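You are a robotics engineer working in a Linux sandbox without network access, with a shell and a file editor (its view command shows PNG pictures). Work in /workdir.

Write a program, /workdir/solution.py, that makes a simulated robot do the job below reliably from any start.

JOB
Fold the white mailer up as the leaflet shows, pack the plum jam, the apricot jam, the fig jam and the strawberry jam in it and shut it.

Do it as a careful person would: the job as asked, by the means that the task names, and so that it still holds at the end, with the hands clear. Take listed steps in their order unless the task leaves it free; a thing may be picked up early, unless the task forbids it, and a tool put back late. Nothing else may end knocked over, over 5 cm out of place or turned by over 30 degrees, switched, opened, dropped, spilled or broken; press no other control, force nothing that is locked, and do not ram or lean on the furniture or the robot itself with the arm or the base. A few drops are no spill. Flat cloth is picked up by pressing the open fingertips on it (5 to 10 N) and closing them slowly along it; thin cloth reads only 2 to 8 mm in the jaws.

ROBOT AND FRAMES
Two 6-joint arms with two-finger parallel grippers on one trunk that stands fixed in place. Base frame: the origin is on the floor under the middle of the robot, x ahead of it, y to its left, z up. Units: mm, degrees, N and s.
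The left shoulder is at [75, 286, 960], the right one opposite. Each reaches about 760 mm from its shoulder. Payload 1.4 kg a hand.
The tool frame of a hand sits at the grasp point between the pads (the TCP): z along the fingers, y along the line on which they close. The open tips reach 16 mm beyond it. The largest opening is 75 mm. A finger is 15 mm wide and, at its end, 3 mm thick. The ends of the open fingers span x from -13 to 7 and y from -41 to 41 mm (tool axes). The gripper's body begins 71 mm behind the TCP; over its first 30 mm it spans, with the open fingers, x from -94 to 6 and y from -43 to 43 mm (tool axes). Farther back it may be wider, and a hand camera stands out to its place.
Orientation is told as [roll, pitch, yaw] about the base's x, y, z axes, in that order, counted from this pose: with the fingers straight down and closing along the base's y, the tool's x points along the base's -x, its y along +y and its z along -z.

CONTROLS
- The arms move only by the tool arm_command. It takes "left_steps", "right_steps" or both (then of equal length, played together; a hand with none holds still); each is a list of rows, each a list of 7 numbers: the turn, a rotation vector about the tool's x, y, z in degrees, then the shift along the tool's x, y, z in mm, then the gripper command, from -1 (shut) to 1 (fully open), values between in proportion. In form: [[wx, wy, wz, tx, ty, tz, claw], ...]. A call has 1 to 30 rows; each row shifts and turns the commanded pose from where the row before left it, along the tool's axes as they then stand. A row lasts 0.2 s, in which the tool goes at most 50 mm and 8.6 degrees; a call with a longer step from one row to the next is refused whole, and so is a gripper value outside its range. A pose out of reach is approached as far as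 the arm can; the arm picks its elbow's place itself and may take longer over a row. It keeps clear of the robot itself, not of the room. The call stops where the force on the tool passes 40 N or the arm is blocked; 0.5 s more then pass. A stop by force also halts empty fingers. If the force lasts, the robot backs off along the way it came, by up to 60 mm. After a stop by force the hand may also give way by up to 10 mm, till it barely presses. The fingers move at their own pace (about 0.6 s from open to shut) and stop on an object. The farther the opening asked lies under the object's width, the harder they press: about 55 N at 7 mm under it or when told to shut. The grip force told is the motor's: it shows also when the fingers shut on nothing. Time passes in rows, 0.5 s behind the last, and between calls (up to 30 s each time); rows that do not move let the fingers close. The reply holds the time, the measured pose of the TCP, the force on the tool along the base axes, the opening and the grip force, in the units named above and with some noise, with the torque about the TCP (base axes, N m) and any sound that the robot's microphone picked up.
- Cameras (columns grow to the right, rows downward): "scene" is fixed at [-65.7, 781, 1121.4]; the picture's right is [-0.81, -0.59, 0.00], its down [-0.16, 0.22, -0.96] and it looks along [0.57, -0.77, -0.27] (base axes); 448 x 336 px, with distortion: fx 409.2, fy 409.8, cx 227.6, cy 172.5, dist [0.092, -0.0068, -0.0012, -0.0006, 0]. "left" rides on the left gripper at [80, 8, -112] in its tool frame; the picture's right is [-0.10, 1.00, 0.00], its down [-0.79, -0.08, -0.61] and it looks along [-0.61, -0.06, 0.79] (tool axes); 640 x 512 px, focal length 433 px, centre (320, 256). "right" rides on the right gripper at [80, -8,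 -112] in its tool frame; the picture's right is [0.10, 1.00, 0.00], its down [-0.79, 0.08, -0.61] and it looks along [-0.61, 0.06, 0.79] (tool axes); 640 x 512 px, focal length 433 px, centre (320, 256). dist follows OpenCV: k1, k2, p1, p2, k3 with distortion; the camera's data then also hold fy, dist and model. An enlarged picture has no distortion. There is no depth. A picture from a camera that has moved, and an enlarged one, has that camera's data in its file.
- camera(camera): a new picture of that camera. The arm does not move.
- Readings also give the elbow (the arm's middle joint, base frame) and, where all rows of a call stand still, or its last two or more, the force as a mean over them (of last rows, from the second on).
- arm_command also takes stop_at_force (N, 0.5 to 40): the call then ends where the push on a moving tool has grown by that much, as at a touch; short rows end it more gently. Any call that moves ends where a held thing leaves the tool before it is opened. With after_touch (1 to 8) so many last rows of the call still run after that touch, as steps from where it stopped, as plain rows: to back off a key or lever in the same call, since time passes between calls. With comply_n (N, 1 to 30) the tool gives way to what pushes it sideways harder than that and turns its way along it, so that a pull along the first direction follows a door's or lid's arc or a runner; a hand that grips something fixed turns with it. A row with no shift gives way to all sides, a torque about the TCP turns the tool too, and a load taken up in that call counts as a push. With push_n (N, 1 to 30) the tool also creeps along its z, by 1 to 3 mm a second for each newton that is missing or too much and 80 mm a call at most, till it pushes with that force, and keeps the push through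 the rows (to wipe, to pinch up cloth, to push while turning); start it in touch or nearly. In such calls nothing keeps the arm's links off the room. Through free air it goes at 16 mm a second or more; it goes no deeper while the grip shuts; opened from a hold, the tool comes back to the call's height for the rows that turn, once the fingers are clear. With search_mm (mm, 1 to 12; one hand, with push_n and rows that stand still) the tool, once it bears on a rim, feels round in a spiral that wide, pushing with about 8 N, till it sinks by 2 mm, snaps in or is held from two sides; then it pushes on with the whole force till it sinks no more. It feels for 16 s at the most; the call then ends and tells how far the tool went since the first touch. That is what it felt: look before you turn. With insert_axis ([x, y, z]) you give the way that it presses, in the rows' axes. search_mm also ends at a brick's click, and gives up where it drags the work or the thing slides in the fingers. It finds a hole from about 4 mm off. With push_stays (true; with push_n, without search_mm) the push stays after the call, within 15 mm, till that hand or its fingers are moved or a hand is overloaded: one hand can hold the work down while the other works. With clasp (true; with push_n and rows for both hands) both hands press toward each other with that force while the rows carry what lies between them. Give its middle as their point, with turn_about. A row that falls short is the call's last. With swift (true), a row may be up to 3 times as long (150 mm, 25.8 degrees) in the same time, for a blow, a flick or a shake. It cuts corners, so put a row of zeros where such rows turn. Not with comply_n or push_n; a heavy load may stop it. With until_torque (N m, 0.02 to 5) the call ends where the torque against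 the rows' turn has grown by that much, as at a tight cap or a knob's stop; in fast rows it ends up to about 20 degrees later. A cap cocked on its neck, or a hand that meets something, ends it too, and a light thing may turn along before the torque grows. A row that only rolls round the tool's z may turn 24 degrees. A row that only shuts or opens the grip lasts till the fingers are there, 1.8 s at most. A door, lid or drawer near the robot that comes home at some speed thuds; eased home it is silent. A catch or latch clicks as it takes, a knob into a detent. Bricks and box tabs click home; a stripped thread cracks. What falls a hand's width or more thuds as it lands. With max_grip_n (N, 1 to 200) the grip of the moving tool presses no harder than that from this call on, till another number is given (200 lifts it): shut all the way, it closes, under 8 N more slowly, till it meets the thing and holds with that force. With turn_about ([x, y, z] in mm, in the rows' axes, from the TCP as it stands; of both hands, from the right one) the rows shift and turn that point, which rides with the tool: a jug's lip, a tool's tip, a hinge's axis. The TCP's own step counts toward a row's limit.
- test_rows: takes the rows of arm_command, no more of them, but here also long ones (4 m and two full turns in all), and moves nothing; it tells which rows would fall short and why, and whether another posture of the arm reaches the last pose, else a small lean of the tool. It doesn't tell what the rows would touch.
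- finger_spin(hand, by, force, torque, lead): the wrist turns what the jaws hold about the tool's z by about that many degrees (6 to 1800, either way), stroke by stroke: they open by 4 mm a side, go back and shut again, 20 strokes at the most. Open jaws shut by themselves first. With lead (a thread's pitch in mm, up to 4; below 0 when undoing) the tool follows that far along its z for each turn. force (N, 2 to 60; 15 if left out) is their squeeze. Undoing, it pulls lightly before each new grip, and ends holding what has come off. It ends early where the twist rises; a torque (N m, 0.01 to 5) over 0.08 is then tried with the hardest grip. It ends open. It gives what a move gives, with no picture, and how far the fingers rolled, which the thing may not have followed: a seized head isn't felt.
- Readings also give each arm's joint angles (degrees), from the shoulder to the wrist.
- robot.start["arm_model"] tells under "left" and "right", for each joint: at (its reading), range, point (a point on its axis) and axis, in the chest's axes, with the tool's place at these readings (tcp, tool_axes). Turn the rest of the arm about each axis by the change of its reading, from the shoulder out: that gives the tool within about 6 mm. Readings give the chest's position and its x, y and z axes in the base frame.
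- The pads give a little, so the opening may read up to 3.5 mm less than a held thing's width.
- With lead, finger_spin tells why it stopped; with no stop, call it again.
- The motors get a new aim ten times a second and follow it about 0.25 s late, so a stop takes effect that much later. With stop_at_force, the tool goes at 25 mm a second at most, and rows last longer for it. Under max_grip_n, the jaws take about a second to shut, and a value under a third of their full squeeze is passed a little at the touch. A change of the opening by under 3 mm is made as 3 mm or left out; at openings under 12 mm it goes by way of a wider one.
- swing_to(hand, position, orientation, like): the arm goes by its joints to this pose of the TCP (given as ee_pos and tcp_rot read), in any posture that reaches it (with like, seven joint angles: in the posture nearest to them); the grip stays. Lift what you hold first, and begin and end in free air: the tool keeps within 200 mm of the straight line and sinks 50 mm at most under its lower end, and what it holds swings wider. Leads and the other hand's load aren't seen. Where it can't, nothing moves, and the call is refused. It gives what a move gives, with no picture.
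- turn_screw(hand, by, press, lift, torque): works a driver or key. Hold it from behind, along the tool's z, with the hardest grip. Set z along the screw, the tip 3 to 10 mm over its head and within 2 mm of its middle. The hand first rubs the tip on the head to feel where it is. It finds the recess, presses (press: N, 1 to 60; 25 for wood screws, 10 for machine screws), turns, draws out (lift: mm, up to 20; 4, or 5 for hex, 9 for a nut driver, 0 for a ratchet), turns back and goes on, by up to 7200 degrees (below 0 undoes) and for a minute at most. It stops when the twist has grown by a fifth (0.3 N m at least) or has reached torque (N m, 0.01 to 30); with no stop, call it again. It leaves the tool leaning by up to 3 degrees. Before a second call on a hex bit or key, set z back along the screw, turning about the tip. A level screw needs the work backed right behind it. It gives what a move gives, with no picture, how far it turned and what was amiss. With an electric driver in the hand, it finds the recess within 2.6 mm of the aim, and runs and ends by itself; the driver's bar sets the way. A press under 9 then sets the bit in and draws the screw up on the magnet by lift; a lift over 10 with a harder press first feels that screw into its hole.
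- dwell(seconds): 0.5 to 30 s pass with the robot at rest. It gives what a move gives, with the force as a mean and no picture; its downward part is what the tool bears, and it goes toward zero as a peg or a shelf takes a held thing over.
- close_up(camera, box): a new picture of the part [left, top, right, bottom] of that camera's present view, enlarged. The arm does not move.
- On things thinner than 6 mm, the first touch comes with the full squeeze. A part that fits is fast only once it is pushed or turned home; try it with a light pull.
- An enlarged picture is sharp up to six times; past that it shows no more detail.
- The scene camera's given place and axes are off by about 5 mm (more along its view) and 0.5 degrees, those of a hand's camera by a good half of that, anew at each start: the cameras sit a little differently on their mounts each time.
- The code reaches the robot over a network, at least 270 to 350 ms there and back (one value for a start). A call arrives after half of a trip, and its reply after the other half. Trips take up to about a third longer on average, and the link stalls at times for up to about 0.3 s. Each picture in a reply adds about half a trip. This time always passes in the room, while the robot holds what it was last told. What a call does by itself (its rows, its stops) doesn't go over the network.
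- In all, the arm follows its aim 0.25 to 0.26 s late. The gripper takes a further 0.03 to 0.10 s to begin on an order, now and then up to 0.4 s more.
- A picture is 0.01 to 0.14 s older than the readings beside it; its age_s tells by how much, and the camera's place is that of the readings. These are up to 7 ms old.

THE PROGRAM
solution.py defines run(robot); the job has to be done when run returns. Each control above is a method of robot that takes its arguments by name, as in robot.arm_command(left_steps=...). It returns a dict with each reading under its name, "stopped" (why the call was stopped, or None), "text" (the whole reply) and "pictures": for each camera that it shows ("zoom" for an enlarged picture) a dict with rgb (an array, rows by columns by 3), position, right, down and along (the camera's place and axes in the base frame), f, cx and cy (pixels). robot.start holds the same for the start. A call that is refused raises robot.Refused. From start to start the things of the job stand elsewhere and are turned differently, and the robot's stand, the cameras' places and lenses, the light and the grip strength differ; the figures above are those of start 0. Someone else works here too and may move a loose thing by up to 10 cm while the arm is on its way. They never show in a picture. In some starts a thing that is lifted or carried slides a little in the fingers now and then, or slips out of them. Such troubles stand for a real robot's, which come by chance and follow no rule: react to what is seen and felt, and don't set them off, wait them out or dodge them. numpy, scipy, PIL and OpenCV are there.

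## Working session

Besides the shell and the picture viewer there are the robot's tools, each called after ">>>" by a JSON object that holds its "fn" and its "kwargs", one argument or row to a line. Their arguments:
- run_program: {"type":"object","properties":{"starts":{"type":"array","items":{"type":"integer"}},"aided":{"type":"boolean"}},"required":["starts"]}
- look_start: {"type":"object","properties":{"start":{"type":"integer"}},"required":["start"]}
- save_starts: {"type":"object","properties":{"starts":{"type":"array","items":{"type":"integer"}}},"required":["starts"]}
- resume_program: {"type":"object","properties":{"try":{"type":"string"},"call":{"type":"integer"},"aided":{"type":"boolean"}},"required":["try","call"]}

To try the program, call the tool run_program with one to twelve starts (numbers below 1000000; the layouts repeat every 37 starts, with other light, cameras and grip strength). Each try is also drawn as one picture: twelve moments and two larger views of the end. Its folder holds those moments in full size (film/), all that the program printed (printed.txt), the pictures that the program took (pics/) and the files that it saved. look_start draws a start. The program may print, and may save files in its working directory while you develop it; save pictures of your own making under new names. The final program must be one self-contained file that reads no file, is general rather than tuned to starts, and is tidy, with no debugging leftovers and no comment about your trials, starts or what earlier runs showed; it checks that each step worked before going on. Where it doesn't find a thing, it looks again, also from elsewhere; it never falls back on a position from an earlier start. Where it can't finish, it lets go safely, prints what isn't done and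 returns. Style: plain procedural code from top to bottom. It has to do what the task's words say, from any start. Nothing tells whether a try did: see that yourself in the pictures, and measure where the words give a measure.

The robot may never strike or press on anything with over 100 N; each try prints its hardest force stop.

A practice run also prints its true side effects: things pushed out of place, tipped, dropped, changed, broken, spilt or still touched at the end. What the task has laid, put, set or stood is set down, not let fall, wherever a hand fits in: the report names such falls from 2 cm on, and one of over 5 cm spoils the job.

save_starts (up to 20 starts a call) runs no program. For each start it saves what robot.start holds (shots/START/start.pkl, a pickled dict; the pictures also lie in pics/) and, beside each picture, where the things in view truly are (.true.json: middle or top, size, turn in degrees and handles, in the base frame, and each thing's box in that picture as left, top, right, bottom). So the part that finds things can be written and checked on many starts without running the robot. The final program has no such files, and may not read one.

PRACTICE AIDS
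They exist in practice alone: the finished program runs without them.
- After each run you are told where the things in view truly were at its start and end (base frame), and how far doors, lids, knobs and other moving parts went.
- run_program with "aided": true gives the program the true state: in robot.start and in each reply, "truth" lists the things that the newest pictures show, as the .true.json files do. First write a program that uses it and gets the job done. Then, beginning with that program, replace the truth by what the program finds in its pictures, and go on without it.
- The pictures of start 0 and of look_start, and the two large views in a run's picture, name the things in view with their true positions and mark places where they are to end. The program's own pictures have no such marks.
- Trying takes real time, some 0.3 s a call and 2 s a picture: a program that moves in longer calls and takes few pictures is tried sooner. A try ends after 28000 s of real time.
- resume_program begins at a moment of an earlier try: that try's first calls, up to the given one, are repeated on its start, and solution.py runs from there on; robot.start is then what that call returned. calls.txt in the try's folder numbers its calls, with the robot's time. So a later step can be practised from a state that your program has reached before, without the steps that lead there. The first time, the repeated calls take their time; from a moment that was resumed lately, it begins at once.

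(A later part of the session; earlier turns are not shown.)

```bash
cd /workdir; cat src/*.py | cmp - solution.py && cmp solution.py runs/139_start349/solution.py && echo same; wc -c runs/139_start*/printed.txt; python3 - <<'E'
import glob
from PIL import Image, ImageDraw
W=Image.new('RGB',(480*4,300*3))
for i,d in enumerate(sorted(glob.glob('runs/139_start*'))):
    f=sorted(glob.glob(d+'/film/*.png'))[-1]; im=Image.open(f).convert('RGB').resize((480,300)); ImageDraw.Draw(im).text((5,5),d[-3:],fill=(255,0,0)); W.paste(im,(480*(i%4),300*(i//4)))
W.save('/tmp/end139.png')
W=Image.new('RGB',(480*4,384*3))
for i,d in enumerate(sorted(glob.glob('runs/139_start*'))):
    P=sorted(glob.glob(d+'/pics/*.png')); print(d[-3:],[p.split('/')[-1][:-4] for p in P[-8:]])
E
sed -n '/^def pack(/,/^def begin/p' src/h_pack.py
```

```text
same
0 runs/139_start338/printed.txt
0 runs/139_start339/printed.txt
0 runs/139_start340/printed.txt
0 runs/139_start341/printed.txt
0 runs/139_start342/printed.txt
0 runs/139_start343/printed.txt
0 runs/139_start344/printed.txt
0 runs/139_start345/printed.txt
0 runs/139_start346/printed.txt
0 runs/139_start347/printed.txt
0 runs/139_start348/printed.txt
0 runs/139_start349/printed.txt
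0 total
338 ['492_right', '503_right', '505_right', '510_left', '512_left', '524_left', '526_left', '529_left']
339 ['573_right', '583_right', '585_right', '589_left', '591_left', '606_left', '608_left', '611_left']
340 ['494_right', '504_right', '506_right', '510_left', '512_left', '525_left', '527_left', '530_left']
341 ['516_right', '527_right', '529_right', '533_left', '537_left', '549_left', '551_left', '554_left']
342 ['507_right', '518_right', '520_right', '524_left', '526_left', '538_left', '541_left', '544_left']
343 ['491_right', '503_right', '505_right', '509_left', '511_left', '524_left', '526_left', '529_left']
344 ['503_right', '515_right', '517_right', '522_left', '524_left', '536_left', '538_left', '541_left']
345 ['492_right', '502_right', '504_right', '508_left', '510_left', '523_left', '525_left', '528_left']
346 ['484_right', '494_right', '496_right', '501_left', '504_left', '516_left', '518_left', '522_left']
347 ['582_right', '594_right', '596_right', '600_left', '602_left', '614_left', '616_left', '620_left']
348 ['491_right', '502_right', '504_right', '508_left', '510_left', '523_left', '525_left', '528_left']
349 ['529_right', '540_right', '542_right', '546_left', '549_left', '562_left', '564_left', '567_left']
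def pack():
    until(lambda: not S.free, pack_jar, 'not all the jars are in the mailer', 16)


# ---------------------------------------------------------------- shutting

# Points of the frame that is printed on the outside of the lid, each with the way across its line.
FRAME = np.array([(220, v, -CARD / 2, 1, 0, 0) for v in range(-55, 56, 3)]
                 + [(u, 66 * s, -CARD / 2, 0, 1, 0) for u in range(170, 211, 4) for s in (1, -1)])

LID_POSTURES = [(abs(slant) / 5 + abs(v) / 20, (flip, slant, v))
                for flip in (1, -1) for slant in range(-40, 41, 8) for v in (-20, 0, 20)]
# How the tuck flap is pinched in and lowered behind the front wall: the lid's angle, where it is touched, and the tuck's crease.
TUCKING = [(109, 73, 70), (111, 72, 80), (113, 71, 90), (115, 70, 100), (116, 68, 110), (117, 66, 120), (119, 66, 128),
           (130, 66, 128), (140, 66, 128), (150, 66, 127), (157, 66, 120)]


def lid_point(option, angle, radius, tilt=0, force=0, out=0, ahead=0, grip=75, tuck=None):
    """A way point with one fingertip on the lid, which stands at this angle to the level; 180 is shut.

    With tuck, the other fingertip is on the tuck flap and holds its crease at that angle.
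    """
    flip, slant, v = option

    def along(direction):
        return np.array([cos(direction), 0, sin(direction)])

    hinge = np.array([57.5, v, 64.5])
    tip = hinge + radius * along(angle) + (1.4 + out) * along(angle - 90) + ahead * along(270 - tilt)
    if tuck is not None:
        span = (hinge + 110.5 * along(angle) + np.interp(angle, [113, 157], [48, 42]) * along(angle + tuck)
                + 1.4 * along(angle + tuck - 90) - tip)
        tilt, grip = np.degrees(np.arctan2(span[2], -span[0])), min(np.linalg.norm(span), 75)
    return at(tip, rot([0, tilt, 0]) @ rot([slant, 0, 0]) @ tool_axes(90 * flip), grip, -flip, force * along(angle + 90))


def behind_lid(P):
    """The way points that bring a fingertip behind the lid, whether that lies back or stands."""
    start = 90 + fold('lid')
    if start < 50:
        return [P(start, 122, 40, 0, 9, -60), P(start, 122, 40, 0, 9, 24)]
    return [P(start, 92, np.interp(start, [60, 90, 125, 160], [38, 27, 27, -8]), 0, 12, -70)]


def plan_lid():
    return easiest('left', lid_point, LID_POSTURES, behind_lid,
                   further=lambda P: [P(50, 112, 40, ahead=24), P(90, 93, 30), P(108, 76, tuck=52), P(157, 66, tuck=120),
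                                      P(180, 95, -8), P(180, 95, out=115)])


def frame_support(x, view):
    """How well the frame that is printed on the lid shows where this state has it."""
    steps = np.arange(-4.0, 4.1, 0.5)
    points = (FRAME[:, None, :3] + steps[:, None] * FRAME[:, None, 3:]).reshape(-1, 3)
    pixels = project(view, camera_pose(x, view), on_panels(panel_poses(x), np.full(len(points), family('lid')[0]), points))
    bright = sample(view.tones[..., 0], pixels).reshape(len(FRAME), -1)
    line = np.clip((np.minimum(bright[:, :-8], bright[:, 8:]) - bright[:, 4:-4]) / 0.1, 0, 1) * (1 - 0.25 * np.abs(steps[4:-4]))
    return np.sum((line.max(axis=1) - 0.2) * sample(view.clear, pixels).reshape(len(FRAME), -1).min(axis=1))


def check_lid():
    """Sees how far the lid is shut. That takes several views, as a lid that is shut shows few edges of its own.

    Between the views the lid counts as standing, so that the hand keeps clear of it.
    """
    angles, scores = np.r_[-80.0:70:3, 70:94], []
    expect(FOLD['lid'], 25, 50)
    for view in views_of('left', world([0, 0, 40]), [(*posture[:3], posture[3] + 30) for posture in SURVEY]):
        expect(FOLD['lid'], 88, 40)
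        if see(view):
            states = [np.where(np.arange(len(S.x)) == FOLD['lid'], angle, S.x) for angle in angles]
            scores.append([support(x, view) + 4 * frame_support(x, view) for x in states])
        if len(scores) == 3:
            return expect(FOLD['lid'], angles[np.argmax(np.sum(scores, axis=0))], 2)
        expect(FOLD['lid'], 25, 50)
    raise Upset('the lid cannot be made out')


def reopen_lid():
    """Pushes a half-open lid back by the edge of its tuck flap, which gives both creases their spring again."""
    def point(option, u, z):
        flip, slant, v = option
        return at([u, v, z], rot([0, 30, 0]) @ rot([slant, 0, 0]) @ tool_axes(90 * flip))

    P = easiest('left', point, LID_POSTURES, lambda P: [P(-105, 170), P(-105, 118)],
                further=lambda P: [P(55, 118), P(-40, 175)]).point
    approach('left', lambda: P(-105, 170))
    doubt([FOLD['lid'], FOLD['tuck']], 35)
    move('left', [P(-105, 118), P(55, 118), P(55, 118), P(-60, 118), P(-75, 175)], 12, 2)
    for name, angle in (('lid', 10), ('tuck', 75)):
        expect(FOLD[name], angle, 20)
    survey('left', ['lid'])


def shut_lid(_):
    """Hooks the lid, swings it over, guides the tuck flap in behind the front wall and presses the lid home.

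    The tuck flap loses its spring if it is pinched far, so it is pinched harder only after it has missed.
    """
    if 22 < fold('lid') < 70:
        S.extra_pinch = min(S.extra_pinch + 4, 12)
        reopen_lid()
    if fold('lid') <= 22:
        square_wings()
    P, start = plan_lid().point, 90 + fold('lid')
    approach('left', lambda: behind_lid(P)[0])
    if start < 50:
        move('left', [P(start, 122, 40, 0, 9, 24), P(start, 112, 40, 0, ahead=24)], 15)
        move('left', [P(angle, 112, 40, ahead=24) for angle in np.linspace(start, 50, 5)], 12)
    doubt(FOLD['lid'], 50)
    if start < 160:
        first = np.clip(start + 2, 108, 140)
        swung = [P(angle, 93, tilt) for angle, tilt in ((60, 38), (75, 32), (90, 30), (102, 38), (116, 32))
                 if start - 15 < angle < first]
        move('left', swung + [P(first, 76, tuck=52)], 11)
        tucking = [P(max(angle, first), radius, tuck=tuck + S.extra_pinch * (tuck > 120)) for angle, radius, tuck in TUCKING]
        move('left', tucking[:7], 4, 3)
        move('left', tucking[7:], 5, 2)
        if lag('left') > 24:
            raise Upset('the lid has caught on something')
        move('left', [P(163, 70, -17, 3, grip=51), P(167, 77, -10, 4, grip=61)], 6, 0)
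    move('left', [P(170, 85, -8, 4), P(175, 92, -8, 6)], 8, 2)
    move('left', [P(181, 95, -8, 12)], 8, 3)
    move('left', [P(180, 95, -8, 0, 10), P(180, 95, -8, 0, 70), P(180, 95, 0, 0, 115)], 12, 2)
    check_lid()


def shut():
    until(lambda: fold('lid') > 88.5, shut_lid, 'the lid does not stay shut', 7)


# ---------------------------------------------------------------- the job

def begin(robot):
```

View /tmp/end139.png

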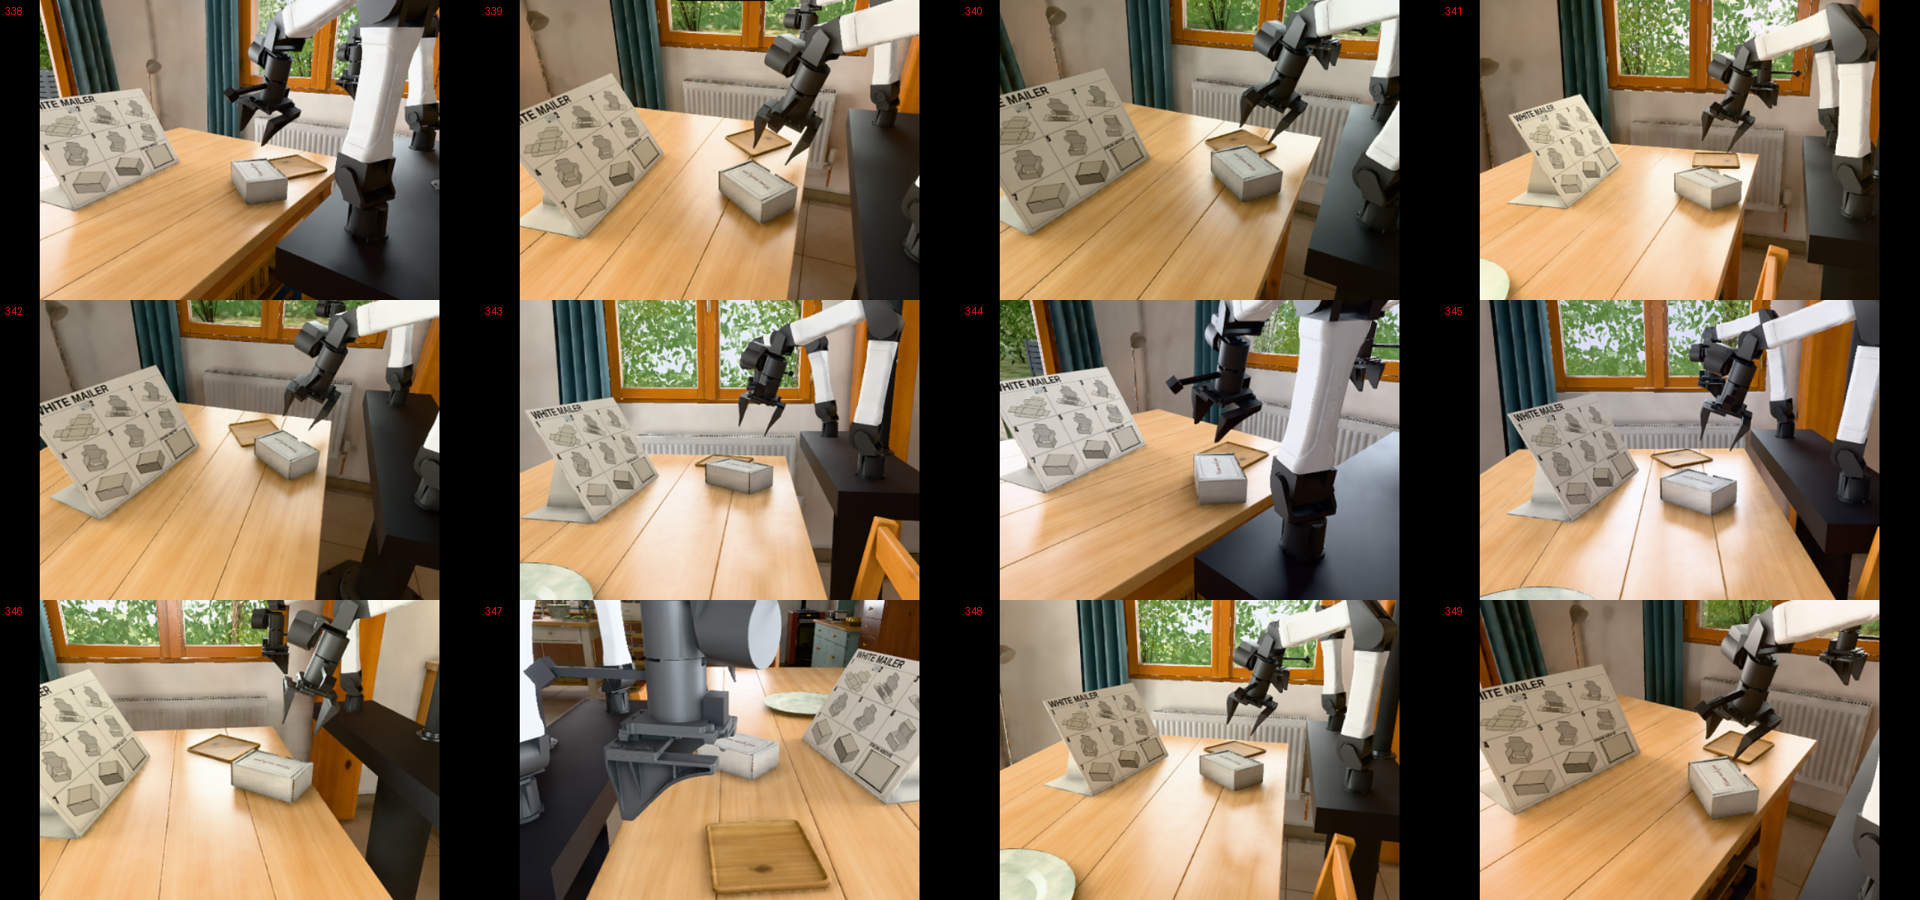

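```bash
cd /workdir; python3 - <<'E'
import glob
from PIL import Image, ImageDraw
W=Image.new('RGB',(480*4,384*3))
for i,d in enumerate(sorted(glob.glob('runs/139_start*'))):
    f=sorted(glob.glob(d+'/pics/*_right.png'))[-1]; im=Image.open(f).convert('RGB').resize((480,384)); ImageDraw.Draw(im).text((5,5),d[-3:],fill=(255,0,0)); W.paste(im,(480*(i%4),384*(i//4)))
W.save('/tmp/in139.png')
E
grep -n "open(\|pickle\|truth\|print(" solution.py; grep -n -i "#.*\(start [0-9]\|trial\|earlier run\|debug\)" solution.py; sed -n 1,22p solution.py
```

```text
2317:        print(f'Stopped because {trouble}. Not done: ' + ', '.join(what for _, what in steps) + '.')
"""Folds a roll-end mailer from its flat blank, packs four jars of jam in it and shuts it.

Units are mm, degrees and N. A pose is a pair (TCP position, tool axes).
"""
import re
from functools import partial
from itertools import islice, product
from types import SimpleNamespace

import cv2
import numpy as np
from scipy.spatial.distance import cdist

TABLE = 770.0
SIDE = {'left': 1, 'right': -1}
OTHER = {'left': 'right', 'right': 'left'}
UP = np.array([0.0, 0.0, 1.0])
S = SimpleNamespace()    # all that is known about the robot and the job; begin() sets it up


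class Upset(Exception):
    """A stroke went wrong and can be tried again."""
```

View /tmp/in139.png

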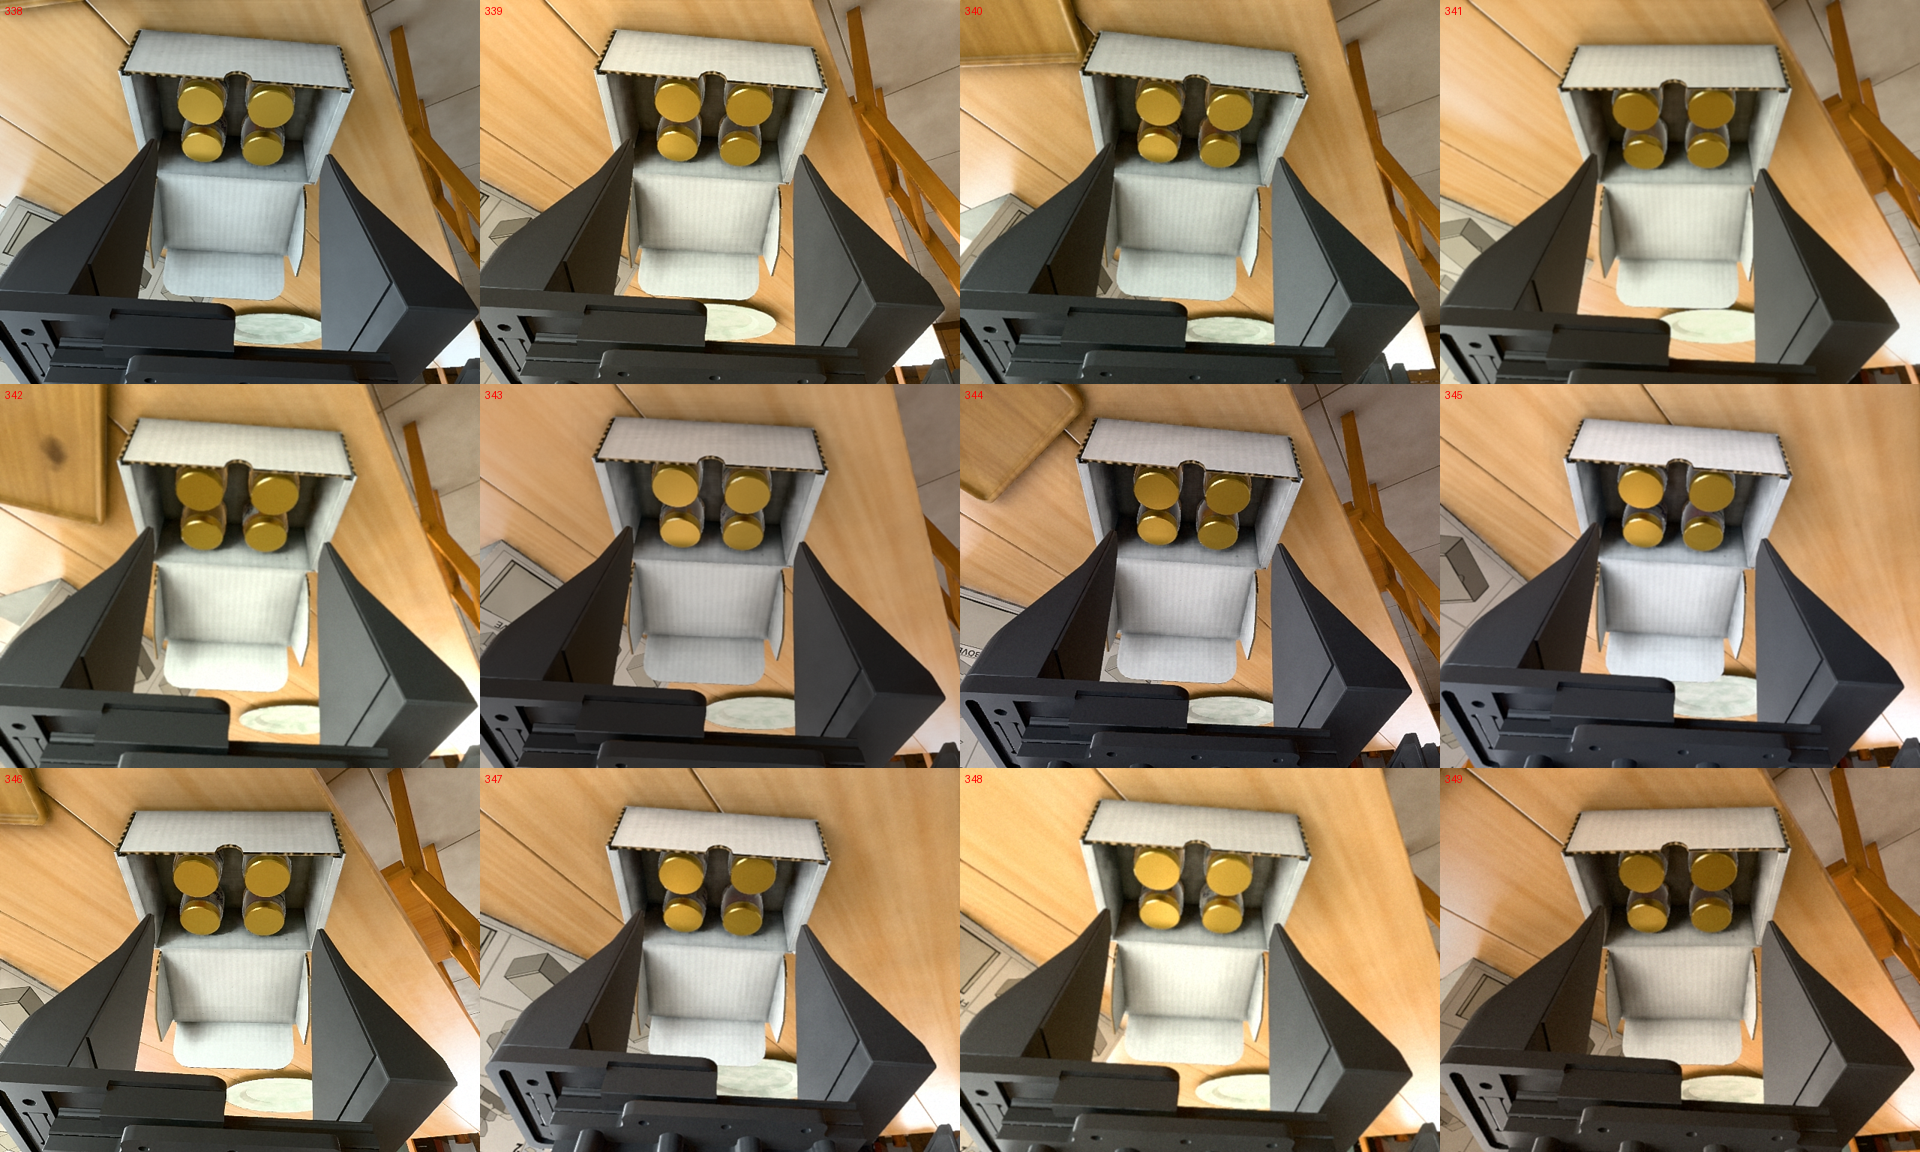

